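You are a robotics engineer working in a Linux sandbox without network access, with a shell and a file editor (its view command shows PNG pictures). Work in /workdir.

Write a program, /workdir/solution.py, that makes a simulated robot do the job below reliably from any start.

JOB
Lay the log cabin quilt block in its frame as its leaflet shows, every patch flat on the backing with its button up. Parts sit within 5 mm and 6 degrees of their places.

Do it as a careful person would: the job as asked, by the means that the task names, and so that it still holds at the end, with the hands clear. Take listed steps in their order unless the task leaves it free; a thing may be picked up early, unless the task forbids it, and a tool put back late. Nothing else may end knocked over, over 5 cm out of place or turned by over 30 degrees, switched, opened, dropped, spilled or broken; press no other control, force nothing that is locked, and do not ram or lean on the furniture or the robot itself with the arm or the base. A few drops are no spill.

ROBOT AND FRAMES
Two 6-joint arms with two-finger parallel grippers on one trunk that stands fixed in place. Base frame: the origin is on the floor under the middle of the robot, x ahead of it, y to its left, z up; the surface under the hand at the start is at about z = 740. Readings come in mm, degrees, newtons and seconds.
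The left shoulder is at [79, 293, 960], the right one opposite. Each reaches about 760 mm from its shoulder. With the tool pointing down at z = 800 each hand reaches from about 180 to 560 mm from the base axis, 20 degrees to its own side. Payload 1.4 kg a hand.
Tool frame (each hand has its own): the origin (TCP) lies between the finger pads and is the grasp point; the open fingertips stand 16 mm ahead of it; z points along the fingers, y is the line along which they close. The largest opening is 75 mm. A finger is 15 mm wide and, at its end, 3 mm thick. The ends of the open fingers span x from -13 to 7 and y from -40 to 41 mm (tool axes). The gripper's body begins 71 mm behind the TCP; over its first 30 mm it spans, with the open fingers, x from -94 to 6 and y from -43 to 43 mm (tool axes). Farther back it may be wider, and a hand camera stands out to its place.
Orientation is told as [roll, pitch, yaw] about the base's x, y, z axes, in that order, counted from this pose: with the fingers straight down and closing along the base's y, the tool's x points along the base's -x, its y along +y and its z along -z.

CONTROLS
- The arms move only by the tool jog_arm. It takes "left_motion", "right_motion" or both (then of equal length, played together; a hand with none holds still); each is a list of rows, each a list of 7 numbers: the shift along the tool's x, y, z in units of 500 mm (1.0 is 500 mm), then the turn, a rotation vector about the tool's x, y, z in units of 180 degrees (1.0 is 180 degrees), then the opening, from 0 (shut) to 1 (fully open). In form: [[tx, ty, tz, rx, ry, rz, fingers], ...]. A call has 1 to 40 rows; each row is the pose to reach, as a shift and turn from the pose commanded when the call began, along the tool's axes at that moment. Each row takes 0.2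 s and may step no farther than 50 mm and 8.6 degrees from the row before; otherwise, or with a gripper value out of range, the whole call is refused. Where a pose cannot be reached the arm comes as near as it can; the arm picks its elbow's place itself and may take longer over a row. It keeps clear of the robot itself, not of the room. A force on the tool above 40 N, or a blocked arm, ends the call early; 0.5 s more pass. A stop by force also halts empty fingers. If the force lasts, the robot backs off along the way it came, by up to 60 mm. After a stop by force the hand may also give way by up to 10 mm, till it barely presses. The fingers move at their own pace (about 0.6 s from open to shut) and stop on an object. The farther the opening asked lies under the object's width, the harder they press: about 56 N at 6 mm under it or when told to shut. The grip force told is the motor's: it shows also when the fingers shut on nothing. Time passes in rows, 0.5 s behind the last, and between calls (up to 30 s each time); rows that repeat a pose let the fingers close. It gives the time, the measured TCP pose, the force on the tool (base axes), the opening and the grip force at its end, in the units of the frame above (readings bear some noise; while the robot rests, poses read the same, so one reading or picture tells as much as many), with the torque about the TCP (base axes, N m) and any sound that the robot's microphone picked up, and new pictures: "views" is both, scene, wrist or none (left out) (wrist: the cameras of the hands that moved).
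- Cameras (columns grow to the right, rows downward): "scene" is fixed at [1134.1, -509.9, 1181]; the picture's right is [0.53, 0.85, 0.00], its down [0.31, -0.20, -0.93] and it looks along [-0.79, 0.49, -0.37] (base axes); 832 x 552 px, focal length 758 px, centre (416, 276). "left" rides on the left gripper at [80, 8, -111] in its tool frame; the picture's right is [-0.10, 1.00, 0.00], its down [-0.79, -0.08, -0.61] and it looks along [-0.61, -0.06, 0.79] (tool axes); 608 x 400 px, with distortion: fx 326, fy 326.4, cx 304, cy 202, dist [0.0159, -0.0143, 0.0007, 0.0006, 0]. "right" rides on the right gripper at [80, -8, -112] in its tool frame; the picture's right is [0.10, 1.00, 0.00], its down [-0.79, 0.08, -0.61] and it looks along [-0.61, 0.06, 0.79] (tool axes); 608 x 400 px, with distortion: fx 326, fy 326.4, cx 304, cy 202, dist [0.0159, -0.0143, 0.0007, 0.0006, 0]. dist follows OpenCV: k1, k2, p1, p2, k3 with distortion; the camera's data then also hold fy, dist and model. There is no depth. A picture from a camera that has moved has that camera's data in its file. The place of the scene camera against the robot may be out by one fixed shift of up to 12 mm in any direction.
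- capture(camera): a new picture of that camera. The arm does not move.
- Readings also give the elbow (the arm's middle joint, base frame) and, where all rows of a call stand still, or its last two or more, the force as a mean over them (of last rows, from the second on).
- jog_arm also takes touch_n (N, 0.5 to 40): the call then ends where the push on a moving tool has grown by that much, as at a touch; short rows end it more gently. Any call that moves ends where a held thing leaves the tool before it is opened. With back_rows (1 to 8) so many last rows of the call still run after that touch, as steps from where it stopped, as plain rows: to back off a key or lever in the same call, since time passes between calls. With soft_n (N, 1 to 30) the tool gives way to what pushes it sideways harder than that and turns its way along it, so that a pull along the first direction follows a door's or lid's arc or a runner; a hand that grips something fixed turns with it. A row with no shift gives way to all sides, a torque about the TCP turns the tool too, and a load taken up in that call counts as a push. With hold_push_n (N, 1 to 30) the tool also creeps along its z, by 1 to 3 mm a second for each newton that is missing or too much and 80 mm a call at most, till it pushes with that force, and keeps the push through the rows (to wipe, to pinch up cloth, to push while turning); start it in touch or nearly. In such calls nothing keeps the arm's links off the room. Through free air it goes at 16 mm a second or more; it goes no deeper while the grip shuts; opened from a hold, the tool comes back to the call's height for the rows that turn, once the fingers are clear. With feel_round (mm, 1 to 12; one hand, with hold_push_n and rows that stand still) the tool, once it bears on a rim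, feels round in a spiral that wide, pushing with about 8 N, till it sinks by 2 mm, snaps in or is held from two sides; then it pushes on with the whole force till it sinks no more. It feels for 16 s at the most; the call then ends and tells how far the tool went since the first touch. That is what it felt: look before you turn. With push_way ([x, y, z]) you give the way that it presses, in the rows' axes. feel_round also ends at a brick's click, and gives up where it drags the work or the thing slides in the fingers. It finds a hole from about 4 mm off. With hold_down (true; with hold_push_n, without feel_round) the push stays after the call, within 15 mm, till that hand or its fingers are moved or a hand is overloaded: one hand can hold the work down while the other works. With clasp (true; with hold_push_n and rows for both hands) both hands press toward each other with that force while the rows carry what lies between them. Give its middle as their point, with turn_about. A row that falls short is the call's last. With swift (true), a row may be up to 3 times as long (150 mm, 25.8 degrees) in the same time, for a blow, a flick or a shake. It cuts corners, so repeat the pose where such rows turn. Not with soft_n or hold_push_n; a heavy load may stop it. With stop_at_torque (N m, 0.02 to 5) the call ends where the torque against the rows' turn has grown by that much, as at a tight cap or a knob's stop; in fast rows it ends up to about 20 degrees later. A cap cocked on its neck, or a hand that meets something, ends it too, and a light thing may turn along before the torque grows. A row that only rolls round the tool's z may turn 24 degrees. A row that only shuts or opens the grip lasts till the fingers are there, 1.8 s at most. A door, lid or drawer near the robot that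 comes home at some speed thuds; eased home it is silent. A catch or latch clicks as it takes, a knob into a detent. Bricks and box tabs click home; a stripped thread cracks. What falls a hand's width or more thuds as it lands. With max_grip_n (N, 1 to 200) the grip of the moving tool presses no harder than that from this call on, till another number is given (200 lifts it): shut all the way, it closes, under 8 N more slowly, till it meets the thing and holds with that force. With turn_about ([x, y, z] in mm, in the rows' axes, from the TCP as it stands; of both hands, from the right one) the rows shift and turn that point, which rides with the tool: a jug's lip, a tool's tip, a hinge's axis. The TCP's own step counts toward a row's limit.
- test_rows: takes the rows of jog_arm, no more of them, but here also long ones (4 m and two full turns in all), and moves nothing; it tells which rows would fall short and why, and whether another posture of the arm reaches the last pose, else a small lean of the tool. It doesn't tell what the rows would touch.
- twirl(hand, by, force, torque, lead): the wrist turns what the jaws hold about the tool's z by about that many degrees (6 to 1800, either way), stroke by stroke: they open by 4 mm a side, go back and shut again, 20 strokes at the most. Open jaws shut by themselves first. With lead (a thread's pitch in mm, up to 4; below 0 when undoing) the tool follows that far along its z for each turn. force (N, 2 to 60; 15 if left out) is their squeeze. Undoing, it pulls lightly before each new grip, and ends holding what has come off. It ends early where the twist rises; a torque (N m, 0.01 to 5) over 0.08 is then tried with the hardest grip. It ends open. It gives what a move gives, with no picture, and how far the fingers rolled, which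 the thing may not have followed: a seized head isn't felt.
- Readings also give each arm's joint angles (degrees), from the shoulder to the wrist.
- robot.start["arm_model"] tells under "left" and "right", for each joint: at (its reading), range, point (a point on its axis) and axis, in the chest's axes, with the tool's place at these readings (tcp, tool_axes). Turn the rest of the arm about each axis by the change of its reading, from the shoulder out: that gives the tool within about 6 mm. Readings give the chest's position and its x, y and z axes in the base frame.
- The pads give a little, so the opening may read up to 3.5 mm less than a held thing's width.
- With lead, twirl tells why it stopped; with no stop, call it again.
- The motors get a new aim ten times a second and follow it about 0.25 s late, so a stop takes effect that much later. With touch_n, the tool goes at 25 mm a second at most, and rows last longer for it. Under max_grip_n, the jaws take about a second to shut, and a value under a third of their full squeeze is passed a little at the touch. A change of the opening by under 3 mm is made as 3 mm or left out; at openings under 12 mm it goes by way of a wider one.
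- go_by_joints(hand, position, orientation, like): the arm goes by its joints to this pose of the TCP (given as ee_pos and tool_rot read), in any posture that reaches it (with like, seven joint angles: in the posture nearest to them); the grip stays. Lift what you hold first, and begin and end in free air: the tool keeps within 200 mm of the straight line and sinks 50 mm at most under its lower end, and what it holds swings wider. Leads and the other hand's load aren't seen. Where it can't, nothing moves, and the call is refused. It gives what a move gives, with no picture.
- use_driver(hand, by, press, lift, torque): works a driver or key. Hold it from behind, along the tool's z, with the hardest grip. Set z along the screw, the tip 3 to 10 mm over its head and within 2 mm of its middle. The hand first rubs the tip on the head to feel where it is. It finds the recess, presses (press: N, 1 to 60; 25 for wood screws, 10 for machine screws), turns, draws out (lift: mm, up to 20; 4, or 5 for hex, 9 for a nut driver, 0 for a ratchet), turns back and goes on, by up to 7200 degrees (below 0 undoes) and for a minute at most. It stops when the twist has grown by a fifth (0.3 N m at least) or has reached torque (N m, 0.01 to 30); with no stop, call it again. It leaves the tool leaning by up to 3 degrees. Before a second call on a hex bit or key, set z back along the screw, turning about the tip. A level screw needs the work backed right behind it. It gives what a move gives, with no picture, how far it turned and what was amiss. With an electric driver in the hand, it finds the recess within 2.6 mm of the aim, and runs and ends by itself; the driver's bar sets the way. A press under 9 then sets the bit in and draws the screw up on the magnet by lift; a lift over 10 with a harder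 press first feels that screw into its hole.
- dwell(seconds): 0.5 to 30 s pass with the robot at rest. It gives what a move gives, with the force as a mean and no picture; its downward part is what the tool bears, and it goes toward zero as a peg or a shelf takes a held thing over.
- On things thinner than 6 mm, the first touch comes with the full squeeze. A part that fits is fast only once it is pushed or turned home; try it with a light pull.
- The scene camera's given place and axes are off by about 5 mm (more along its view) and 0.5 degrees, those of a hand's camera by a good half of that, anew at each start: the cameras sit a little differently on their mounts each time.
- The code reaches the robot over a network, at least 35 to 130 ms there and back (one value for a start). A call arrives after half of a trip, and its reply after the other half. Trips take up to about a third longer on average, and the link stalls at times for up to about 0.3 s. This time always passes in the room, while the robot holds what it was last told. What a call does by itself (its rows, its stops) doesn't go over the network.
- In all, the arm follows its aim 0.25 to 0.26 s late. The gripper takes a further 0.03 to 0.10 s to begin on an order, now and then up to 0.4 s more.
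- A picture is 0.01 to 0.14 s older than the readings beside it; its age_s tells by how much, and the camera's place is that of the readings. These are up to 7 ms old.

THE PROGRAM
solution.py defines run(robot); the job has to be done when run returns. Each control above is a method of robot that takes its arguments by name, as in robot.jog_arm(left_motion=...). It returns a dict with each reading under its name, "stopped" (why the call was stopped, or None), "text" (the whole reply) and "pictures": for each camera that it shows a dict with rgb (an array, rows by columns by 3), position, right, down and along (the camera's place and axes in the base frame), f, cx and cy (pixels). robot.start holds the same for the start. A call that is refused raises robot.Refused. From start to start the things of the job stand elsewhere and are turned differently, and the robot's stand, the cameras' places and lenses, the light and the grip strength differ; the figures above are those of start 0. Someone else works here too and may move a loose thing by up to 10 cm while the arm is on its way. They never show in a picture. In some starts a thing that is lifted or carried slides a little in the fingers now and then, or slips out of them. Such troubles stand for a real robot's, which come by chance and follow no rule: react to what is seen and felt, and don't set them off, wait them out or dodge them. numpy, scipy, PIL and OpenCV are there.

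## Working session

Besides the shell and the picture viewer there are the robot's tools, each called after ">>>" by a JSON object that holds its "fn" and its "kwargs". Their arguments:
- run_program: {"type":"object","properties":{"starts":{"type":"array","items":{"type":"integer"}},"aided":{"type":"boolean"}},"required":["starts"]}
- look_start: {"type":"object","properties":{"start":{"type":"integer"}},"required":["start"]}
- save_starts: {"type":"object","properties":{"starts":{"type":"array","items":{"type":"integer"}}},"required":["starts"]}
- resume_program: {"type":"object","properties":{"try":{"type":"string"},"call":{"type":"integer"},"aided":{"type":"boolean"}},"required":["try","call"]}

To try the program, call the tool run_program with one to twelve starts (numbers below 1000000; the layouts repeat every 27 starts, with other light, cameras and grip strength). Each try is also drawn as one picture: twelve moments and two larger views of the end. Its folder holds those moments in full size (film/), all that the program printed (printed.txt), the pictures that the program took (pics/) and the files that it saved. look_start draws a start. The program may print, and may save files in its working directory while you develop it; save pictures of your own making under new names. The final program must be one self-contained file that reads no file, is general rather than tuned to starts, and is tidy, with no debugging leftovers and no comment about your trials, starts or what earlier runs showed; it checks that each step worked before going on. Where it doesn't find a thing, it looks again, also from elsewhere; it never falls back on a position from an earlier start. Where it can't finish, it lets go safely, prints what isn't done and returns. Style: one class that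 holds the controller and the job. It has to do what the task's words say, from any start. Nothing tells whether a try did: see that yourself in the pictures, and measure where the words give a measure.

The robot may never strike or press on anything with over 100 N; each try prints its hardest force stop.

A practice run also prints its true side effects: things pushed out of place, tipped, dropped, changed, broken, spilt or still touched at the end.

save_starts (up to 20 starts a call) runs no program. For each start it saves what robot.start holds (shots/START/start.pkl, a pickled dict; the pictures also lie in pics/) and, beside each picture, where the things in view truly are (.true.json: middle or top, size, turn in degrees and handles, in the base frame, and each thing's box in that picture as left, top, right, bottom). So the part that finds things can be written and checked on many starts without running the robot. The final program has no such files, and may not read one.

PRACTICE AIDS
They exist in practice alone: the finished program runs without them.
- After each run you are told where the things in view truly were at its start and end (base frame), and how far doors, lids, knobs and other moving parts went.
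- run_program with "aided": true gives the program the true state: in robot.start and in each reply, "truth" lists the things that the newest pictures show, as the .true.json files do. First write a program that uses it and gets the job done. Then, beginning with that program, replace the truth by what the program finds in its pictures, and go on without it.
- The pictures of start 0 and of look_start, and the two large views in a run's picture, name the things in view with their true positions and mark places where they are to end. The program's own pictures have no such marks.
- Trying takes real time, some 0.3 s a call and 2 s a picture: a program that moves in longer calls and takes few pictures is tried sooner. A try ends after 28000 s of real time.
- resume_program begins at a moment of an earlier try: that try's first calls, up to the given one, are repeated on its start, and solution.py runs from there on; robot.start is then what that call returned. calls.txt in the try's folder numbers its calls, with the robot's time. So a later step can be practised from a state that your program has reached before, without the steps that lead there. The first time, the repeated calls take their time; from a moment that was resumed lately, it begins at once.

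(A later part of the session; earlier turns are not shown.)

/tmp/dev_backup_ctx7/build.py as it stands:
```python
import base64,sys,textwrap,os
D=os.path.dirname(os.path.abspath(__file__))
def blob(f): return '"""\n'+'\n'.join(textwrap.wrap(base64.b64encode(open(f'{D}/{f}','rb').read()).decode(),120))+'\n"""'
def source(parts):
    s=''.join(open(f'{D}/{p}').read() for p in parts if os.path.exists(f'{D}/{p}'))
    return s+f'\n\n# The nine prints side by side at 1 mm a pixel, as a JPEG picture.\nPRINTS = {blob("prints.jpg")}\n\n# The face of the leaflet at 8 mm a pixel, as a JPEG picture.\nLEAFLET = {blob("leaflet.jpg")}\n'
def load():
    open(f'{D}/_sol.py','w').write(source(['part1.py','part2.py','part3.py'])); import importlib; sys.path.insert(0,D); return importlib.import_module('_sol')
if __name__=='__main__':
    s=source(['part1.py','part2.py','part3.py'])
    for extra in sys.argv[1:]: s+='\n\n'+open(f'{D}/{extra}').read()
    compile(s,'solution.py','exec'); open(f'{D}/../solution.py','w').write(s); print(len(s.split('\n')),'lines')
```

```bash
cd /workdir && sed -n 1,260p dev/part1.py
```

```text
"""Lay the log cabin quilt block in its frame.

The hand cameras find each patch by its print and the frame by its rim. The frame is drawn within reach, and the
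patches are carried by their buttons and laid in the leaflet's order, each one checked before the next. The arms keep
clear of the leaflet; if it stands on the work, one hand holds it aside meanwhile and then puts it back.

Poses are 4 x 4 matrices in mm. A patch's origin is the middle of its top face, with x along its length. The frame's
origin is the middle of its backing.
"""
import base64
from contextlib import suppress
from functools import partial
from heapq import heappop, heappush
from types import SimpleNamespace as Record

import cv2
import numpy as np
from numpy.linalg import inv, norm
from scipy.spatial.transform import Rotation

# The block in the leaflet's order: colour, length, column, row and turn of each patch.
BLOCK = [("red", 30, 0, 0, 0), ("yellow", 30, 0, 1, 0), ("white", 60, 1, 0.5, 90), ("teal", 60, 0.5, -1, 0),
         ("blue", 90, -1, 0, 90), ("pink", 90, 0, 2, 0), ("cream", 120, 2, 0.5, 90), ("green", 120, 0.5, -2, 0),
         ("purple", 150, -2, 0, 90)]
# The table's height, and the nearest that it may come to the trunk.
TABLE, TABLE_EDGE = 740.0, 150.0
# The block's grid, and a patch's width and thickness.
PITCH, WIDTH, THICK = 30.0, 29.5, 13.0
# The button's radius at several heights.
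BUTTON = [(0, 7.3), (2.3, 7.3), (4.5, 7.3), (6.8, 7.3), (9, 7.3), (11, 6.5), (12.5, 5)]
# The frame: the backing's height, the rim's height above it, the rim's inner and outer half widths, and the colours.
BACKING, RIM_TOP, RIM_IN, RIM_OUT = 8.2, 9.7, 75.5, 89.5
WOOD, LINEN = np.array([1.0, 0.73, 0.47]) * 0.7, np.array([1.0, 0.95, 0.8])
# The leaflet is a board that leans back over its foot; its origin is the middle of the board's lower edge.
LEAFLET_HALF, LEAFLET_DEPTH, LEAFLET_HEIGHT, LEAFLET_SLOPE = 212.0, 193.0, 265.0, 60.0
BOARD_MIDDLE = np.array([0.0, 76.0, 131.6])

# Outline of the two shut fingers as a hand camera sees it, in tool axes.
FINGERS = np.array([
    [(-42.7, -2.1, -29.8), (-4.7, 0.0, 11.1), (8.5, -1.4, 16.3), (6.3, -8.3, -11.9), (6.2, -24.2, -49.3),
     (6.3, -24.3, -59.9)],
    [(-43.6, 0.7, -28.3), (-6.6, -1.6, 14.6), (7.3, -0.4, 18.8), (7.4, 5.6, -12.7), (8.5, 21.6, -52.9),
     (9.0, 19.9, -59.2)]])
# The least doubt that one picture leaves about a pose, in mm and degrees.
BLUR, SQUARE_BLUR = np.array([0.15, 0.15, 0.5, 0.3, 0.3, 0.1]), np.array([0.3, 0.3, 2.5, 2.0, 2.0, 0.8])
# The flattest sight, as run over rise, at which a square can be measured among its neighbours.
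SQUARE_SLANT = 0.8
# How far a fit may stray from its guess, for a thing that lies flat and for one that may lie askew.
FLAT, ASKEW = (8, 8, 0.2, 0.1, 0.1, 8), (8, 8, 12, 20, 20, 8)
# Corrections to a hand camera's focal length and centre.
LENS_GAIN, LENS_SHIFT = 1.01, (-0.5, 1.8)
# Balls that enclose the hand: middle in tool axes, and radius.
HAND_BALLS = np.array([(0, 0, 0, 18), (-12, 18, -30, 24), (-12, -18, -30, 24), (-15, 44, -62, 26), (-15, -44, -62, 26),
                       (-70, 38, -74, 32), (-70, -38, -74, 32), (-44, 0, -135, 42), (-44, 0, -190, 50),
                       (-44, 0, -240, 45), (35, 0, -125, 22), (88, 0, -120, 22)], float)
# The plate that carries the arms: its front, its middle below the shoulders and half its height; the shoulders' radius.
PLATE_FRONT, PLATE_DROP, PLATE_HALF, SHOULDER = 108.0, 127.0, 30.0, 60.0
# The arm's links; in tool axes, the wrist and the point about which the hand leans off its reading.
UPPER_ARM, FOREARM, WRIST_LINK = 264.0, 252.2, 73.8
WRIST, PIVOT = (-44.0, 0.0, -166.6), (-35.0, 0.0, -230.0)
FULL_OPENING, BUTTON_OPENING = 75.0, 24.0
# How high a hand waits over a thing, how far below the backing a patch is pressed, and the lowest that a hand travels.
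HOVER, PRESS, CARRYING_HEIGHT = 54.0, 5.0, TABLE + 84
# How far a hand that comes down stays outside and above its command.
TRAIL_OUT, TRAIL_UP = 1.0, 3.0
# The points of the table that are looked at first.
SURVEY = [(640, -110), (510, -220), (350, -270), (240, -190), (250, -20), (400, -20), (240, 230), (400, 140), (580, 70)]
# The map of the table, with columns along x and rows along y.
MAP_CORNER, MAP_CELL, MAP_SHAPE = np.array([100.0, -600.0]), 4.0, (300, 200)


def planar(x=0.0, y=0.0, z=0.0, yaw=0.0):
    """The level pose at this place, turned by yaw degrees."""
    cos, sin = np.cos(np.radians(yaw)), np.sin(np.radians(yaw))
    return np.array([[cos, -sin, 0, x], [sin, cos, 0, y], [0, 0, 1, z], [0, 0, 0, 1.0]])


def rigid(rotation, place):
    """The poses with these rotation matrices and places."""
    pose = np.zeros(np.broadcast_shapes(np.shape(rotation)[:-2], np.shape(place)[:-1]) + (4, 4))
    pose[..., :3, :3], pose[..., :3, 3], pose[..., 3, 3] = rotation, place, 1
    return pose


def twist(step):
    """The pose for a shift in mm followed by a rotation vector in degrees."""
    return rigid(Rotation.from_rotvec(step[3:], degrees=True).as_matrix(), step[:3])


def twist_about(point, step):
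    """The motion, in base axes, that turns about this point and shifts."""
    return planar(*point) @ twist(step) @ planar(*-point)


def untwist(pose):
    return np.r_[pose[:3, 3], Rotation.from_matrix(pose[:3, :3]).as_rotvec(degrees=True)]


def carry(pose, points):
    return np.asarray(points) @ pose[:3, :3].T + pose[:3, 3]


def heading(pose):
    return np.degrees(np.arctan2(pose[1, 0], pose[0, 0]))


def wrap(angle, period=360.0):
    return (angle + period / 2) % period - period / 2


def level(pose, z):
    return planar(pose[0, 3], pose[1, 3], z, heading(pose))


def raised(pose, height):
    return planar(z=height) @ pose


def over(poses, height):
    """The tool poses this high above these; higher up they also draw back along their lean and away from the trunk."""
    away = np.multiply.outer(np.maximum(225 - poses[..., 0, 3], 0), (1, 0, 0)) - poses[..., :3, 2] * (30, 30, 0)
    return rigid(poses[..., :3, :3], poses[..., :3, 3] + away * max(height - 18, 0) / (HOVER - 18) + (0, 0, height))


def tool_poses(places, yaws, tilts):
    """Tool poses whose fingers point down, lean away from their camera by tilt and are turned by yaw."""
    yaws, tilts = np.broadcast_arrays(yaws, tilts)
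    angles = np.column_stack([0 * yaws.ravel(), -tilts.ravel(), yaws.ravel()])
    turns = Rotation.from_euler("xyz", angles, degrees=True).as_matrix().reshape(yaws.shape + (3, 3))
    return rigid(turns * (-1, 1, -1), places)


def roll_pitch_yaw(pose):
    """A tool pose's orientation as the robot tells it."""
    return Rotation.from_matrix(pose[:3, :3] * (-1, 1, -1)).as_euler("xyz", degrees=True)


def gap(pose, other):
    """How far two poses are apart, in mm and in degrees."""
    step = untwist(inv(pose) @ other)
    return norm(step[:3]), norm(step[3:])


def corners(half_x, half_y, z=0.0):
    return np.array([(half_x, half_y, z), (-half_x, half_y, z), (-half_x, -half_y, z), (half_x, -half_y, z)])


def lattice(half_x, half_y, step=1.0):
    """Points that cover a rectangle about the origin like the pixels of a picture."""
    x, y = np.meshgrid(np.arange(step / 2 - half_x, half_x, step), np.arange(step / 2 - half_y, half_y, step))
    return np.dstack([x, y, 0 * x])


def blur(image, sigma, seen=None):
    """A Gaussian blur, over the seen pixels alone where they are given."""
    if seen is None:
        return cv2.GaussianBlur(image, (0, 0), sigma)
    return blur(image * seen[..., None], sigma) / (blur(seen, sigma)[..., None] + 1e-4)


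def contrast(image, seen, sigma, wide=4):
    """The pattern of a picture, freed from its lighting."""
    mean = blur(image, wide, seen)
    return (blur(image, sigma, seen) - mean) / (mean.mean(2, keepdims=True) + 0.1) * seen[..., None]


def chroma(rgb):
    logs = np.log(np.maximum(rgb, 0) + 0.05)
    return logs - logs.mean(-1, keepdims=True)


def decode(text):
    data = np.frombuffer(base64.b64decode(text), np.uint8)
    return cv2.imdecode(data, cv2.IMREAD_COLOR)[..., ::-1].astype(np.float32)


class QuiltLayer:
    """The controller of the two arms and the job that they do."""

    def __init__(self, robot):
        self.robot = robot
        self.hands = [self.make_hand(name, side) for name, side in (("right", -1), ("left", 1))]
        prints, ends = decode(PRINTS) / 136, np.cumsum([entry[1] for entry in BLOCK])
        self.patches = [
            Record(name=f"{colour} patch", length=length, half=(length - PITCH + WIDTH) / 2, half_width=WIDTH / 2,
                   print=prints[:, end - length:end], cell=planar(column * PITCH, row * PITCH, THICK, turn),
                   period=90 if length == PITCH else 180, blur=SQUARE_BLUR if length == PITCH else BLUR,
                   pose=None, seen=None, in_frame=None)
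            for (colour, length, column, row, turn), end in zip(BLOCK, ends)]
        self.frame = Record(name="frame", half=RIM_OUT, half_width=RIM_OUT, period=90, blur=BLUR, pose=None, seen=None)
        self.leaflet_face = decode(LEAFLET).mean(2)
        self.leaflet = self.leaflet_home = self.holder = self.lost = None
        self.daring, self.failures, self.chance = 0.0, 0, np.random.default_rng(0)
        self.bare = np.zeros(MAP_SHAPE, np.uint8)

    def make_hand(self, name, side):
        """An arm's state. Its error is how it lies off its readings; load and grip are what it carries, and how."""
        start = self.robot.start
        hand = Record(name=name, side=side, base=np.array(start["chest position"]) + (60, 300 * side, 0),
                      error=np.zeros(3), doubt=np.diag([5.0, 2.5, 2.5]) ** 2, white=np.ones(3), load=None,
                      grip=None, origin=None, looked=None, parked=False, refused=[], adrift=False)
        self.read(hand, start)
        hand.command, hand.asked = hand.reading, hand.opening
        hand.mount = inv(hand.reading) @ self.camera_pose(start["pictures"][name])
        return hand

    @staticmethod
    def read(hand, reply):
        turn = Rotation.from_euler("xyz", reply[hand.name + "_tool_rot"], degrees=True).as_matrix()
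        hand.reading = rigid(turn * (-1, 1, -1), reply[hand.name + "_ee_pos"])
        hand.opening, hand.joints = reply[hand.name + "_opening"], reply[hand.name + "_joint angles"]

    # ---- Cameras

    @staticmethod
    def camera_pose(picture):
        axes = np.column_stack([picture["right"], picture["down"], picture["along"]])
        return rigid(Rotation.from_matrix(axes).as_matrix(), picture["position"])

    @staticmethod
    def arm_axes(hand, poses):
        """The level axes along and across the plane in which the arm stands for each tool pose."""
        out = (poses[..., :3, :3] @ WRIST + poses[..., :3, 3] - hand.base) * (1, 1, 0)
        return np.stack([out, np.cross((0, 0, 1), out)], -1) / norm(out, axis=-1)[..., None, None]

    def error_steps(self, hand, poses):
        """The shift and turn of the tool, in base axes, for a unit of each part of the hand's error.

        The error holds the wrist's height and its two leans. Place and heading are taken as read.
        """
        axes, steps = self.arm_axes(hand, poses), np.zeros(poses.shape[:-2] + (6, 3))
        sinking = np.cross((poses[..., :3, :3] @ PIVOT)[..., None], axes, axis=-2)[..., 2, :]
        steps[..., 2, 0], steps[..., 2, 1:], steps[..., 3:, 1:] = 1, np.radians(sinking), axes
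        return steps

    def corrected(self, hand, poses, sign=1):
        """The true tool poses for readings, or with sign -1 the readings for true poses."""
        steps = self.error_steps(hand, poses) @ hand.error * sign
        turns = Rotation.from_rotvec(steps[..., 3:], degrees=True).as_matrix()
        return rigid(turns @ poses[..., :3, :3], poses[..., :3, 3] + steps[..., :3])

    def true_pose(self, hand):
        return self.corrected(hand, hand.reading)

    def make_view(self, picture, hand=None):
        """A picture with its lens and, for a hand's camera, the readings that go with it."""
        view = Record(hand=hand, raw=picture["rgb"], camera=self.camera_pose(picture),
                      focal=np.array([picture["f"], picture.get("fy", picture["f"])], float),
                      centre=np.array([picture["cx"], picture["cy"]], float), dist=picture.get("dist", np.zeros(5)))
        if hand:
            view.focal, view.centre = view.focal * LENS_GAIN, view.centre + LENS_SHIFT
            view.reading, view.opening = hand.reading, hand.opening
        return self.develop(view)

    def develop(self, view):
        """Place the view's camera, blank the gripper and scale the colours so that the table is white."""
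        hand, rgb = view.hand, blur(view.raw.astype(np.float32), 0.7)
        view.free, view.ground = np.ones(rgb.shape[:2], np.uint8), None
        if hand:
            view.camera = self.corrected(hand, view.reading) @ hand.mount
```

```bash
cd /workdir && python dev/build.py debug.py && cat dev/judge.py && cat dev/tr.sh
```

```text
1853 lines
# usage: lines "start fx fy fyaw  x y yaw (x9)"; prints the worst offsets from the cells
import sys,numpy as np
B=[(30,0,0,0),(30,0,1,0),(60,1,.5,90),(60,.5,-1,0),(90,-1,0,90),(90,0,2,0),(120,2,.5,90),(120,.5,-2,0),(150,-2,0,90)]
for line in sys.stdin:
    v=[float(x) for x in line.split()]
    if not v: continue
    f=complex(v[1],v[2]); P=np.array(v[4:]).reshape(9,3); res=[]
    for k in range(4):
        a=v[3]+90*k; r=np.exp(1j*np.radians(a))
        d=max(abs(complex(*p[:2])-f-r*30*complex(b[1],b[2])) for p,b in zip(P,B))
        t=max(abs((p[2]+90-a-b[3]+per/2)%per-per/2) for p,b in zip(P,B) for per in [90 if b[0]==30 else 180])
        res.append((round(d,1),t))
    print(int(v[0]),*min(res),end=' | ')
#!/bin/bash
# usage: tr.sh RUN [grep-pattern] [from] [to]
cat /workdir/runs/$1*/trace.txt | awk -v a=${3:-0} -v b=${4:-99999} '($1+0>=a && $1+0<=b)' | grep -E "${2:-.}" | sed 's/look //; s/ [0-9.]*s$//; s/  */ /g; s/\[ /[/g' | cut -c1-${W:-170}
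```

>>> {"fn": "run_program", "kwargs": {"starts": [3001,3028,3026,3013,3014,3015,3016,3017,3018,3019,3020,3021]}}

```text
start 3001: the program ran to its end; ended at 852 s after 357 calls; force stops 0; side effects: none; picture: runs/037_start3001/film.png
truly, at the start (base frame, mm): quilt block frame middle [740.0, 128.0, 749.0], turned 69.0 degrees; square patch middle [529.0, -17.0, 753.0], turned 97.0 degrees; square patch middle [362.0, 137.0, 753.0], turned -66.0 degrees; strip patch middle [365.0, 224.0, 753.0], turned 13.0 degrees; strip patch middle [313.0, 59.0, 753.0], turned -10.0 degrees; strip patch middle [473.0, 137.0, 753.0], turned -7.0 degrees; strip patch middle [724.0, -93.0, 753.0], turned 58.0 degrees; strip patch middle [433.0, 17.0, 753.0], turned 97.0 degrees; strip patch middle [377.0, -154.0, 753.0], turned -6.0 degrees; strip patch middle [539.0, 136.0, 753.0], turned 176.0 degrees; quilt block leaflet middle [595.0, 374.0, 873.0], turned 0.0 degrees
truly, at the end (base frame, mm): quilt block frame middle [510.0, -111.0, 749.0], turned 70.0 degrees; square patch middle [509.0, -110.0, 761.0], turned -111.0 degrees; square patch middle [482.0, -100.0, 761.0], turned -111.0 degrees; strip patch middle [506.0, -77.0, 761.0], turned -111.0 degrees; strip patch middle [542.0, -107.0, 761.0], turned 159.0 degrees; strip patch middle [500.0, -138.0, 761.0], turned 69.0 degrees; strip patch middle [454.0, -89.0, 761.0], turned -20.0 degrees; strip patch middle [517.0, -49.0, 761.0], turned -110.0 degrees; strip patch middle [572.0, -117.0, 761.0], turned 160.0 degrees; strip patch middle [489.0, -167.0, 761.0], turned -111.0 degrees; quilt block leaflet middle [595.0, 374.0, 873.0], turned 0.0 degrees
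Trying again: the frame is out of this grip's reach.
Trying again: the frame is out of this grip's reach.
The block is laid.
357 calls 835 s

start 3028: the program ran to its end; ended at 819 s after 350 calls; force stops 0; side effects: none; picture: runs/037_start3028/film.png
truly, at the start (base frame, mm): quilt block frame middle [740.0, 128.0, 749.0], turned 69.0 degrees; square patch middle [529.0, -16.0, 753.0], turned 97.0 degrees; square patch middle [362.0, 137.0, 753.0], turned -66.0 degrees; strip patch middle [365.0, 224.0, 753.0], turned 13.0 degrees; strip patch middle [312.0, 59.0, 753.0], turned -10.0 degrees; strip patch middle [473.0, 137.0, 753.0], turned -7.0 degrees; strip patch middle [724.0, -93.0, 753.0], turned 58.0 degrees; strip patch middle [433.0, 17.0, 753.0], turned 97.0 degrees; strip patch middle [377.0, -154.0, 753.0], turned -6.0 degrees; strip patch middle [539.0, 136.0, 753.0], turned 176.0 degrees; quilt block leaflet middle [595.0, 374.0, 873.0], turned 0.0 degrees
truly, at the end (base frame, mm): quilt block frame middle [496.0, -125.0, 749.0], turned 70.0 degrees; square patch middle [496.0, -125.0, 761.0], turned -110.0 degrees; square patch middle [468.0, -115.0, 761.0], turned -110.0 degrees; strip patch middle [492.0, -92.0, 761.0], turned -110.0 degrees; strip patch middle [528.0, -121.0, 761.0], turned -20.0 degrees; strip patch middle [485.0, -153.0, 761.0], turned 70.0 degrees; strip patch middle [440.0, -104.0, 761.0], turned -21.0 degrees; strip patch middle [502.0, -63.0, 761.0], turned 69.0 degrees; strip patch middle [557.0, -131.0, 761.0], turned 160.0 degrees; strip patch middle [475.0, -181.0, 761.0], turned -111.0 degrees; quilt block leaflet middle [595.0, 374.0, 873.0], turned 0.0 degrees
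Trying again: the cream patch was not where expected.
Trying again: the frame is out of this grip's reach.
The block is laid.
350 calls 806 s

start 3026: the program ran to its end; ended at 649 s after 273 calls; force stops 0; side effects: none; picture: runs/037_start3026/film.png
truly, at the start (base frame, mm): quilt block frame middle [695.0, -64.0, 749.0], turned 166.0 degrees; square patch middle [435.0, -151.0, 753.0], turned -91.0 degrees; square patch middle [283.0, 136.0, 753.0], turned 19.0 degrees; strip patch middle [266.0, 263.0, 753.0], turned 69.0 degrees; strip patch middle [274.0, -154.0, 753.0], turned 173.0 degrees; strip patch middle [269.0, 26.0, 753.0], turned -31.0 degrees; strip patch middle [480.0, -93.0, 753.0], turned 104.0 degrees; strip patch middle [354.0, -171.0, 753.0], turned 159.0 degrees; strip patch middle [394.0, 94.0, 753.0], turned -16.0 degrees; strip patch middle [486.0, 52.0, 753.0], turned 13.0 degrees; quilt block leaflet middle [545.0, 274.0, 873.0], turned 0.0 degrees
truly, at the end (base frame, mm): quilt block frame middle [459.0, -267.0, 749.0], turned 166.0 degrees; square patch middle [459.0, -266.0, 761.0], turned -104.0 degrees; square patch middle [430.0, -259.0, 761.0], turned -104.0 degrees; strip patch middle [452.0, -234.0, 761.0], turned -104.0 degrees; strip patch middle [491.0, -259.0, 761.0], turned 165.0 degrees; strip patch middle [451.0, -295.0, 761.0], turned 76.0 degrees; strip patch middle [401.0, -251.0, 761.0], turned 165.0 degrees; strip patch middle [459.0, -205.0, 761.0], turned -105.0 degrees; strip patch middle [521.0, -266.0, 761.0], turned -14.0 degrees; strip patch middle [444.0, -324.0, 761.0], turned -104.0 degrees; quilt block leaflet middle [545.0, 274.0, 873.0], turned 0.0 degrees
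Trying again: there is no free way for the left hand.
Trying again: there is no free way for the left hand.
The block is laid.
273 calls 682 s

start 3013: the program ran to its end; ended at 657 s after 277 calls; force stops 0; side effects: none; picture: runs/037_start3013/film.png
truly, at the start (base frame, mm): quilt block frame middle [619.0, 32.0, 749.0], turned -1.0 degrees; square patch middle [541.0, 157.0, 753.0], turned -180.0 degrees; square patch middle [203.0, 79.0, 753.0], turned 6.0 degrees; strip patch middle [264.0, -48.0, 753.0], turned -36.0 degrees; strip patch middle [624.0, -177.0, 753.0], turned 77.0 degrees; strip patch middle [244.0, 178.0, 753.0], turned -162.0 degrees; strip patch middle [437.0, -111.0, 753.0], turned 95.0 degrees; strip patch middle [270.0, -148.0, 753.0], turned -127.0 degrees; strip patch middle [360.0, 152.0, 753.0], turned -122.0 degrees; strip patch middle [418.0, 21.0, 753.0], turned -32.0 degrees; quilt block leaflet middle [560.0, 311.0, 873.0], turned -1.0 degrees
truly, at the end (base frame, mm): quilt block frame middle [417.0, -232.0, 749.0], turned -2.0 degrees; square patch middle [417.0, -231.0, 761.0], turned 88.0 degrees; square patch middle [387.0, -230.0, 761.0], turned 88.0 degrees; strip patch middle [403.0, -201.0, 761.0], turned 88.0 degrees; strip patch middle [447.0, -217.0, 761.0], turned -2.0 degrees; strip patch middle [416.0, -261.0, 761.0], turned -92.0 degrees; strip patch middle [357.0, -229.0, 761.0], turned -2.0 degrees; strip patch middle [403.0, -171.0, 761.0], turned -92.0 degrees; strip patch middle [477.0, -218.0, 761.0], turned 178.0 degrees; strip patch middle [415.0, -291.0, 761.0], turned -91.0 degrees; quilt block leaflet middle [560.0, 311.0, 873.0], turned -1.0 degrees
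The block is laid.
277 calls 703 s

start 3014: the program ran to its end; ended at 691 s after 286 calls; force stops 0; side effects: none; picture: runs/037_start3014/film.png
truly, at the start (base frame, mm): quilt block frame middle [710.0, -121.0, 749.0], turned 176.0 degrees; square patch middle [415.0, 24.0, 753.0], turned 101.0 degrees; square patch middle [304.0, 56.0, 753.0], turned 118.0 degrees; strip patch middle [369.0, -190.0, 753.0], turned -96.0 degrees; strip patch middle [602.0, 63.0, 753.0], turned 81.0 degrees; strip patch middle [476.0, -193.0, 753.0], turned -133.0 degrees; strip patch middle [453.0, -66.0, 753.0], turned 1.0 degrees; strip patch middle [241.0, -55.0, 753.0], turned -9.0 degrees; strip patch middle [410.0, 128.0, 753.0], turned 70.0 degrees; strip patch middle [521.0, 43.0, 753.0], turned 11.0 degrees; quilt block leaflet middle [528.0, 281.0, 873.0], turned -1.0 degrees
truly, at the end (base frame, mm): quilt block frame middle [501.0, -265.0, 749.0], turned 176.0 degrees; square patch middle [501.0, -264.0, 761.0], turned 85.0 degrees; square patch middle [472.0, -262.0, 761.0], turned 175.0 degrees; strip patch middle [489.0, -234.0, 761.0], turned -95.0 degrees; strip patch middle [532.0, -252.0, 761.0], turned -5.0 degrees; strip patch middle [499.0, -294.0, 761.0], turned -95.0 degrees; strip patch middle [442.0, -259.0, 761.0], turned -5.0 degrees; strip patch middle [490.0, -203.0, 761.0], turned 86.0 degrees; strip patch middle [562.0, -254.0, 761.0], turned -4.0 degrees; strip patch middle [496.0, -324.0, 761.0], turned 85.0 degrees; quilt block leaflet middle [528.0, 281.0, 873.0], turned -1.0 degrees
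Trying again: the yellow patch was not where expected.
The block is laid.
286 calls 709 s

start 3015: the program ran to its end; ended at 602 s after 261 calls; force stops 0; side effects: none; picture: runs/037_start3015/film.png
truly, at the start (base frame, mm): quilt block frame middle [691.0, 74.0, 749.0], turned -151.0 degrees; square patch middle [563.0, -188.0, 753.0], turned -11.0 degrees; square patch middle [532.0, -94.0, 753.0], turned -78.0 degrees; strip patch middle [282.0, -147.0, 753.0], turned -36.0 degrees; strip patch middle [321.0, 176.0, 753.0], turned -4.0 degrees; strip patch middle [516.0, 70.0, 753.0], turned -1.0 degrees; strip patch middle [371.0, -191.0, 753.0], turned 157.0 degrees; strip patch middle [428.0, 62.0, 753.0], turned 135.0 degrees; strip patch middle [483.0, 168.0, 753.0], turned -80.0 degrees; strip patch middle [272.0, 144.0, 753.0], turned -1.0 degrees; quilt block leaflet middle [545.0, 324.0, 873.0], turned 0.0 degrees
truly, at the end (base frame, mm): quilt block frame middle [408.0, -1.0, 749.0], turned -160.0 degrees; square patch middle [408.0, 0.0, 761.0], turned 19.0 degrees; square patch middle [399.0, 27.0, 761.0], turned -161.0 degrees; strip patch middle [431.0, 24.0, 761.0], turned -161.0 degrees; strip patch middle [432.0, -23.0, 761.0], turned -71.0 degrees; strip patch middle [381.0, -10.0, 761.0], turned 19.0 degrees; strip patch middle [389.0, 56.0, 761.0], turned 109.0 degrees; strip patch middle [460.0, 34.0, 761.0], turned 19.0 degrees; strip patch middle [443.0, -52.0, 761.0], turned 109.0 degrees; strip patch middle [352.0, -20.0, 761.0], turned 19.0 degrees; quilt block leaflet middle [545.0, 324.0, 873.0], turned 0.0 degrees
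The block is laid.
261 calls 614 s

start 3016: the program ran to its end; ended at 713 s after 294 calls; force stops 0; side effects: none; picture: runs/037_start3016/film.png
truly, at the start (base frame, mm): quilt block frame middle [678.0, 121.0, 749.0], turned -94.0 degrees; square patch middle [285.0, -126.0, 753.0], turned 80.0 degrees; square patch middle [457.0, 60.0, 753.0], turned -176.0 degrees; strip patch middle [339.0, 38.0, 753.0], turned -94.0 degrees; strip patch middle [336.0, 165.0, 753.0], turned -8.0 degrees; strip patch middle [258.0, 257.0, 753.0], turned 1.0 degrees; strip patch middle [259.0, 9.0, 753.0], turned -159.0 degrees; strip patch middle [434.0, -53.0, 753.0], turned -161.0 degrees; strip patch middle [403.0, 156.0, 753.0], turned -18.0 degrees; strip patch middle [584.0, -140.0, 753.0], turned 176.0 degrees; quilt block leaflet middle [557.0, 373.0, 873.0], turned -1.0 degrees
truly, at the end (base frame, mm): quilt block frame middle [477.0, -136.0, 749.0], turned -108.0 degrees; square patch middle [477.0, -135.0, 761.0], turned -108.0 degrees; square patch middle [449.0, -125.0, 761.0], turned 162.0 degrees; strip patch middle [472.0, -102.0, 761.0], turned -108.0 degrees; strip patch middle [510.0, -130.0, 761.0], turned -18.0 degrees; strip patch middle [468.0, -163.0, 761.0], turned 72.0 degrees; strip patch middle [420.0, -116.0, 761.0], turned -19.0 degrees; strip patch middle [481.0, -73.0, 761.0], turned -108.0 degrees; strip patch middle [538.0, -140.0, 761.0], turned -18.0 degrees; strip patch middle [458.0, -192.0, 761.0], turned 72.0 degrees; quilt block leaflet middle [557.0, 373.0, 873.0], turned -1.0 degrees
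Trying again: the frame was not where expected.
Trying again: the frame was not where expected.
The block is laid.
294 calls 730 s

start 3017: the program ran to its end; ended at 617 s after 272 calls; force stops 0; side effects: none; picture: runs/037_start3017/film.png
truly, at the start (base frame, mm): quilt block frame middle [691.0, -58.0, 749.0], turned 84.0 degrees; square patch middle [303.0, -232.0, 753.0], turned 60.0 degrees; square patch middle [251.0, 183.0, 753.0], turned -45.0 degrees; strip patch middle [358.0, -96.0, 753.0], turned -79.0 degrees; strip patch middle [353.0, 77.0, 753.0], turned -103.0 degrees; strip patch middle [489.0, 38.0, 753.0], turned -30.0 degrees; strip patch middle [512.0, -85.0, 753.0], turned 3.0 degrees; strip patch middle [490.0, -222.0, 753.0], turned 165.0 degrees; strip patch middle [420.0, 57.0, 753.0], turned -2.0 degrees; strip patch middle [245.0, -9.0, 753.0], turned -5.0 degrees; quilt block leaflet middle [533.0, 277.0, 873.0], turned -1.0 degrees
truly, at the end (base frame, mm): quilt block frame middle [484.0, -209.0, 749.0], turned 114.0 degrees; square patch middle [485.0, -208.0, 761.0], turned -157.0 degrees; square patch middle [473.0, -181.0, 761.0], turned -67.0 degrees; strip patch middle [506.0, -183.0, 761.0], turned 23.0 degrees; strip patch middle [510.0, -229.0, 761.0], turned -67.0 degrees; strip patch middle [458.0, -220.0, 761.0], turned 23.0 degrees; strip patch middle [461.0, -153.0, 761.0], turned -67.0 degrees; strip patch middle [533.0, -170.0, 761.0], turned -156.0 degrees; strip patch middle [522.0, -257.0, 761.0], turned 114.0 degrees; strip patch middle [430.0, -233.0, 761.0], turned 24.0 degrees; quilt block leaflet middle [533.0, 277.0, 873.0], turned -1.0 degrees
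Trying again: the red patch was not where expected.
The block is laid.
272 calls 657 s

start 3018: the program ran to its end; ended at 612 s after 265 calls; force stops 0; side effects: none; picture: runs/037_start3018/film.png
truly, at the start (base frame, mm): quilt block frame middle [698.0, -84.0, 749.0], turned 78.0 degrees; square patch middle [597.0, 86.0, 753.0], turned -180.0 degrees; square patch middle [426.0, 112.0, 753.0], turned -102.0 degrees; strip patch middle [494.0, -200.0, 753.0], turned 148.0 degrees; strip patch middle [299.0, -13.0, 753.0], turned 112.0 degrees; strip patch middle [360.0, -130.0, 753.0], turned -67.0 degrees; strip patch middle [436.0, 10.0, 753.0], turned 38.0 degrees; strip patch middle [407.0, -300.0, 753.0], turned 73.0 degrees; strip patch middle [277.0, 144.0, 753.0], turned -26.0 degrees; strip patch middle [520.0, -44.0, 753.0], turned 10.0 degrees; quilt block leaflet middle [545.0, 274.0, 873.0], turned 0.0 degrees
truly, at the end (base frame, mm): quilt block frame middle [497.0, -180.0, 749.0], turned 78.0 degrees; square patch middle [497.0, -180.0, 761.0], turned -102.0 degrees; square patch middle [468.0, -173.0, 761.0], turned 168.0 degrees; strip patch middle [489.0, -147.0, 761.0], turned 78.0 degrees; strip patch middle [529.0, -171.0, 761.0], turned 168.0 degrees; strip patch middle [491.0, -208.0, 761.0], turned -102.0 degrees; strip patch middle [439.0, -166.0, 761.0], turned -12.0 degrees; strip patch middle [495.0, -118.0, 761.0], turned -102.0 degrees; strip patch middle [559.0, -177.0, 761.0], turned 168.0 degrees; strip patch middle [484.0, -238.0, 761.0], turned 77.0 degrees; quilt block leaflet middle [545.0, 274.0, 873.0], turned 0.0 degrees
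The block is laid.
265 calls 651 s

start 3019: the program ran to its end; ended at 668 s after 292 calls; force stops 0; side effects: none; picture: runs/037_start3019/film.png
truly, at the start (base frame, mm): quilt block frame middle [664.0, 56.0, 749.0], turned -76.0 degrees; square patch middle [411.0, -145.0, 753.0], turned 42.0 degrees; square patch middle [390.0, -206.0, 753.0], turned -168.0 degrees; strip patch middle [465.0, -24.0, 753.0], turned 97.0 degrees; strip patch middle [237.0, 41.0, 753.0], turned 59.0 degrees; strip patch middle [582.0, -114.0, 753.0], turned 130.0 degrees; strip patch middle [349.0, 135.0, 753.0], turned -38.0 degrees; strip patch middle [370.0, 6.0, 753.0], turned -22.0 degrees; strip patch middle [443.0, 121.0, 753.0], turned 0.0 degrees; strip patch middle [501.0, 105.0, 753.0], turned 0.0 degrees; quilt block leaflet middle [579.0, 319.0, 873.0], turned 0.0 degrees
truly, at the end (base frame, mm): quilt block frame middle [416.0, -16.0, 749.0], turned -79.0 degrees; square patch middle [416.0, -16.0, 761.0], turned -169.0 degrees; square patch middle [410.0, 13.0, 761.0], turned 101.0 degrees; strip patch middle [442.0, 4.0, 761.0], turned 11.0 degrees; strip patch middle [436.0, -42.0, 761.0], turned 101.0 degrees; strip patch middle [386.0, -21.0, 761.0], turned -169.0 degrees; strip patch middle [405.0, 43.0, 761.0], turned -79.0 degrees; strip patch middle [471.0, 10.0, 761.0], turned 10.0 degrees; strip patch middle [442.0, -72.0, 761.0], turned 101.0 degrees; strip patch middle [356.0, -28.0, 761.0], turned 11.0 degrees; quilt block leaflet middle [579.0, 319.0, 873.0], turned 0.0 degrees
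The block is laid.
292 calls 704 s

start 3020: the program ran to its end; ended at 774 s after 324 calls; force stops 0; side effects: none; picture: runs/037_start3020/film.png
truly, at the start (base frame, mm): quilt block frame middle [397.0, -129.0, 749.0], turned 132.0 degrees; square patch middle [267.0, 60.0, 753.0], turned 173.0 degrees; square patch middle [562.0, -199.0, 753.0], turned -152.0 degrees; strip patch middle [469.0, 232.0, 753.0], turned -160.0 degrees; strip patch middle [580.0, 277.0, 753.0], turned -78.0 degrees; strip patch middle [334.0, 272.0, 753.0], turned 95.0 degrees; strip patch middle [417.0, 47.0, 753.0], turned -90.0 degrees; strip patch middle [596.0, 175.0, 753.0], turned -26.0 degrees; strip patch middle [472.0, 111.0, 753.0], turned 96.0 degrees; strip patch middle [575.0, 54.0, 753.0], turned -93.0 degrees; thread guide bar middle [458.0, -370.0, 746.0], turned -90.0 degrees; cone stand base middle [587.0, -385.0, 748.0], turned -90.0 degrees; mast thumb nut middle [445.0, -495.0, 747.0], turned -90.0 degrees
truly, at the end (base frame, mm): quilt block frame middle [397.0, -129.0, 749.0], turned 132.0 degrees; square patch middle [397.0, -129.0, 761.0], turned 132.0 degrees; square patch middle [377.0, -107.0, 761.0], turned 42.0 degrees; strip patch middle [409.0, -98.0, 761.0], turned 42.0 degrees; strip patch middle [428.0, -141.0, 761.0], turned 132.0 degrees; strip patch middle [375.0, -148.0, 761.0], turned -138.0 degrees; strip patch middle [358.0, -84.0, 761.0], turned -48.0 degrees; strip patch middle [431.0, -77.0, 761.0], turned -138.0 degrees; strip patch middle [448.0, -163.0, 761.0], turned -48.0 degrees; strip patch middle [352.0, -168.0, 761.0], turned -138.0 degrees; thread guide bar middle [458.0, -370.0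, 746.0], turned -90.0 degrees; spool pin middle [490.0, -550.0, 796.0], turned -90.0 degrees; mast thumb nut middle [445.0, -495.0, 747.0], turned -90.0 degrees; spool pin middle [535.0, -550.0, 796.0], turned -90.0 degrees; cone stand base middle [587.0, -385.0, 748.0], turned -90.0 degrees; spool pin middle [580.0, -550.0, 796.0], turned -90.0 degrees
The block is laid.
324 calls 785 s

start 3021: the program ran to its end; ended at 690 s after 300 calls; force stops 0; side effects: none; picture: runs/037_start3021/film.png
truly, at the start (base frame, mm): quilt block frame middle [652.0, 3.0, 749.0], turned 7.0 degrees; square patch middle [627.0, -139.0, 753.0], turned -11.0 degrees; square patch middle [260.0, 105.0, 753.0], turned 33.0 degrees; strip patch middle [343.0, -70.0, 753.0], turned -84.0 degrees; strip patch middle [265.0, -25.0, 753.0], turned 13.0 degrees; strip patch middle [416.0, -207.0, 753.0], turned -163.0 degrees; strip patch middle [548.0, -184.0, 753.0], turned -91.0 degrees; strip patch middle [410.0, -75.0, 753.0], turned -180.0 degrees; strip patch middle [416.0, 67.0, 753.0], turned 10.0 degrees; strip patch middle [514.0, 26.0, 753.0], turned 5.0 degrees; quilt block leaflet middle [568.0, 258.0, 873.0], turned -3.0 degrees
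truly, at the end (base frame, mm): quilt block frame middle [380.0, -278.0, 749.0], turned 5.0 degrees; square patch middle [380.0, -277.0, 761.0], turned 5.0 degrees; square patch middle [377.0, -247.0, 761.0], turned 95.0 degrees; strip patch middle [408.0, -260.0, 761.0], turned -175.0 degrees; strip patch middle [397.0, -305.0, 761.0], turned -85.0 degrees; strip patch middle [350.0, -280.0, 761.0], turned -175.0 degrees; strip patch middle [375.0, -218.0, 761.0], turned 95.0 degrees; strip patch middle [438.0, -258.0, 761.0], turned -175.0 degrees; strip patch middle [400.0, -336.0, 761.0], turned -85.0 degrees; strip patch middle [320.0, -283.0, 761.0], turned 5.0 degrees; quilt block leaflet middle [568.0, 258.0, 873.0], turned -3.0 degrees
The block is laid.
300 calls 736 s
```

```bash
cd /workdir/dev && ls ../runs/037_start3026 && cat > j37.txt <<'E'
3001 510 -111 70 509 -110 -111 482 -100 -111 506 -77 -111 542 -107 159 500 -138 69 454 -89 -20 517 -49 -110 572 -117 160 489 -167 -111
3028 496 -125 70 496 -125 -110 468 -115 -110 492 -92 -110 528 -121 -20 485 -153 70 440 -104 -21 502 -63 69 557 -131 160 475 -181 -111
3026 459 -267 166 459 -266 -104 430 -259 -104 452 -234 -104 491 -259 165 451 -295 76 401 -251 165 459 -205 -105 521 -266 -14 444 -324 -104
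3013 417 -232 -2 417 -231 88 387 -230 88 403 -201 88 447 -217 -2 416 -261 -92 357 -229 -2 403 -171 -92 477 -218 178 415 -291 -91
3014 501 -265 176 501 -264 85 472 -262 175 489 -234 -95 532 -252 -5 499 -294 -95 442 -259 -5 490 -203 86 562 -254 -4 496 -324 85
3015 408 -1 -160 408 0 19 399 27 -161 431 24 -161 432 -23 -71 381 -10 19 389 56 109 460 34 19 443 -52 109 352 -20 19
3016 477 -136 -108 477 -135 -108 449 -125 162 472 -102 -108 510 -130 -18 468 -163 72 420 -116 -19 481 -73 -108 538 -140 -18 458 -192 72
3017 484 -209 114 485 -208 -157 473 -181 -67 506 -183 23 510 -229 -67 458 -220 23 461 -153 -67 533 -170 -156 522 -257 114 430 -233 24
3018 497 -180 78 497 -180 -102 468 -173 168 489 -147 78 529 -171 168 491 -208 -102 439 -166 -12 495 -118 -102 559 -177 168 484 -238 77
3019 416 -16 -79 416 -16 -169 410 13 101 442 4 11 436 -42 101 386 -21 -169 405 43 -79 471 10 10 442 -72 101 356 -28 11
3020 397 -129 132 397 -129 132 377 -107 42 409 -98 42 428 -141 132 375 -148 -138 358 -84 -48 431 -77 -138 448 -163 -48 352 -168 -138
3021 380 -278 5 380 -277 5 377 -247 95 408 -260 -175 397 -305 -85 350 -280 -175 375 -218 95 438 -258 -175 400 -336 -85 320 -283 5
E
python judge.py < j37.txt; echo; grep -n -i -B12 -A6 "free way" ../runs/037_start3026/trace.txt | cut -c1-200 | head -90
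```

```text
calls.txt
film
film.png
log.pkl
pics
printed.txt
solution.py
states.pkl
trace.txt
3001 1.5 1.0 | 3028 1.3 1.0 | 3026 1.5 1.0 | 3013 1.2 1.0 | 3014 2.0 1.0 | 3015 1.7 1.0 | 3016 1.8 1.0 | 3017 1.9 1.0 | 3018 1.7 1.0 | 3019 1.2 1.0 | 3020 1.2 0.0 | 3021 1.7 0.0 | 
36-82 block re[-2.2 -1.3  0.7] 
37-82 LAY yellow patch right tilt 10 yaw -120
38-85 look r [282 131 822] e[ 1.9 -4.1 -2.1] op23.8 ye,wh,bl yellow patch@[10.   4.5 67.9] 1.1s
39-87 look r [281 126 790] e[ 2.1 -4.3 -2.1] op23.8 ye,wh,bl yellow patch@[ 7.8 -1.4 35.8] 0.7s
40-91 look r [291 123 825] e[ 2.3 -4.2 -2.2] op12.5 ye,wh,bl held[ 3.5 -1.4 17.8]  0.8s
41-94 look r [ 425 -258  826] e[ 5.7 -3.9 -2.5] op12.5 ye,re,cr,fr held[ 3.5 -1.2 17.9] cell[ 0.2  5.3 46.7 -0.2 -0.5  0.2] 2.3s
42-96 look r [ 426 -258  797] e[ 5.4 -3.9 -2.6] op12.5 ye,cr,fr held[ 3.6 -1.5 18. ] cell[ 0.4  3.7 17.6  0.4 -0.1  0.1] 0.7s
43-97 PRESS 1
44-99 look r [ 431 -258  781] e[ 5.5 -3.8 -2.6] op12.5 ye,cr,fr held[ 3.2 -1.7 18.1] cell[ 2.4 -1.   1.5  0.2 -0.2  0.1] 0.3s
45-103 look r [ 421 -264  873] e[ 6.1 -3.5 -2.5] op74.9 re,ye,cr,fr frame[ 459.4 -271.2] 72.9 0.8s
46-103 block re[-2.3 -1.5 -0.5] ye[ 3.5 -1.3 -2.6] 
47-103 ASIDE white patch
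48:104 FAIL RuntimeError: there is no free way for the left hand ['set_aside', 'set_aside', 'pick', 'approach', 'travel', 'route', 'free_way']
49-104 RECOVER
50-106 look r [ 420 -263  869] e[ 5.9 -3.5 -2.5] op74.9 re,ye,cr,fr frame[ 459.6 -268.8] 73.2 0.4s
51-106 block re[-2.4 -1.5 -0.1] ye[ 3.2 -1.4 -2.3] 
52-106 ASIDE white patch
53:107 FAIL RuntimeError: there is no free way for the left hand ['set_aside', 'set_aside', 'pick', 'approach', 'travel', 'route', 'free_way']
54-107 RECOVER
55-109 look r [ 422 -260  870] e[ 5.9 -3.5 -2.4] op74.9 re,ye,cr,fr frame[ 459.2 -268.8] 73.3 0.4s
56-109 block re[-2.4 -1.6 -0.1] ye[ 3.1 -1.4 -2.8] 
57-109 ASIDE white patch
58-112 look l [271 246 822] e[ 1.1  1.  -2.6] op23.8 wh,gr white patch@[ 2.1 -5.6 69.8] 0.7s
59-114 look l [268 258 785] e[ 0.9  1.  -2.6] op23.8 wh white patch@[-4.  -0.5 31.6] 0.6s
```

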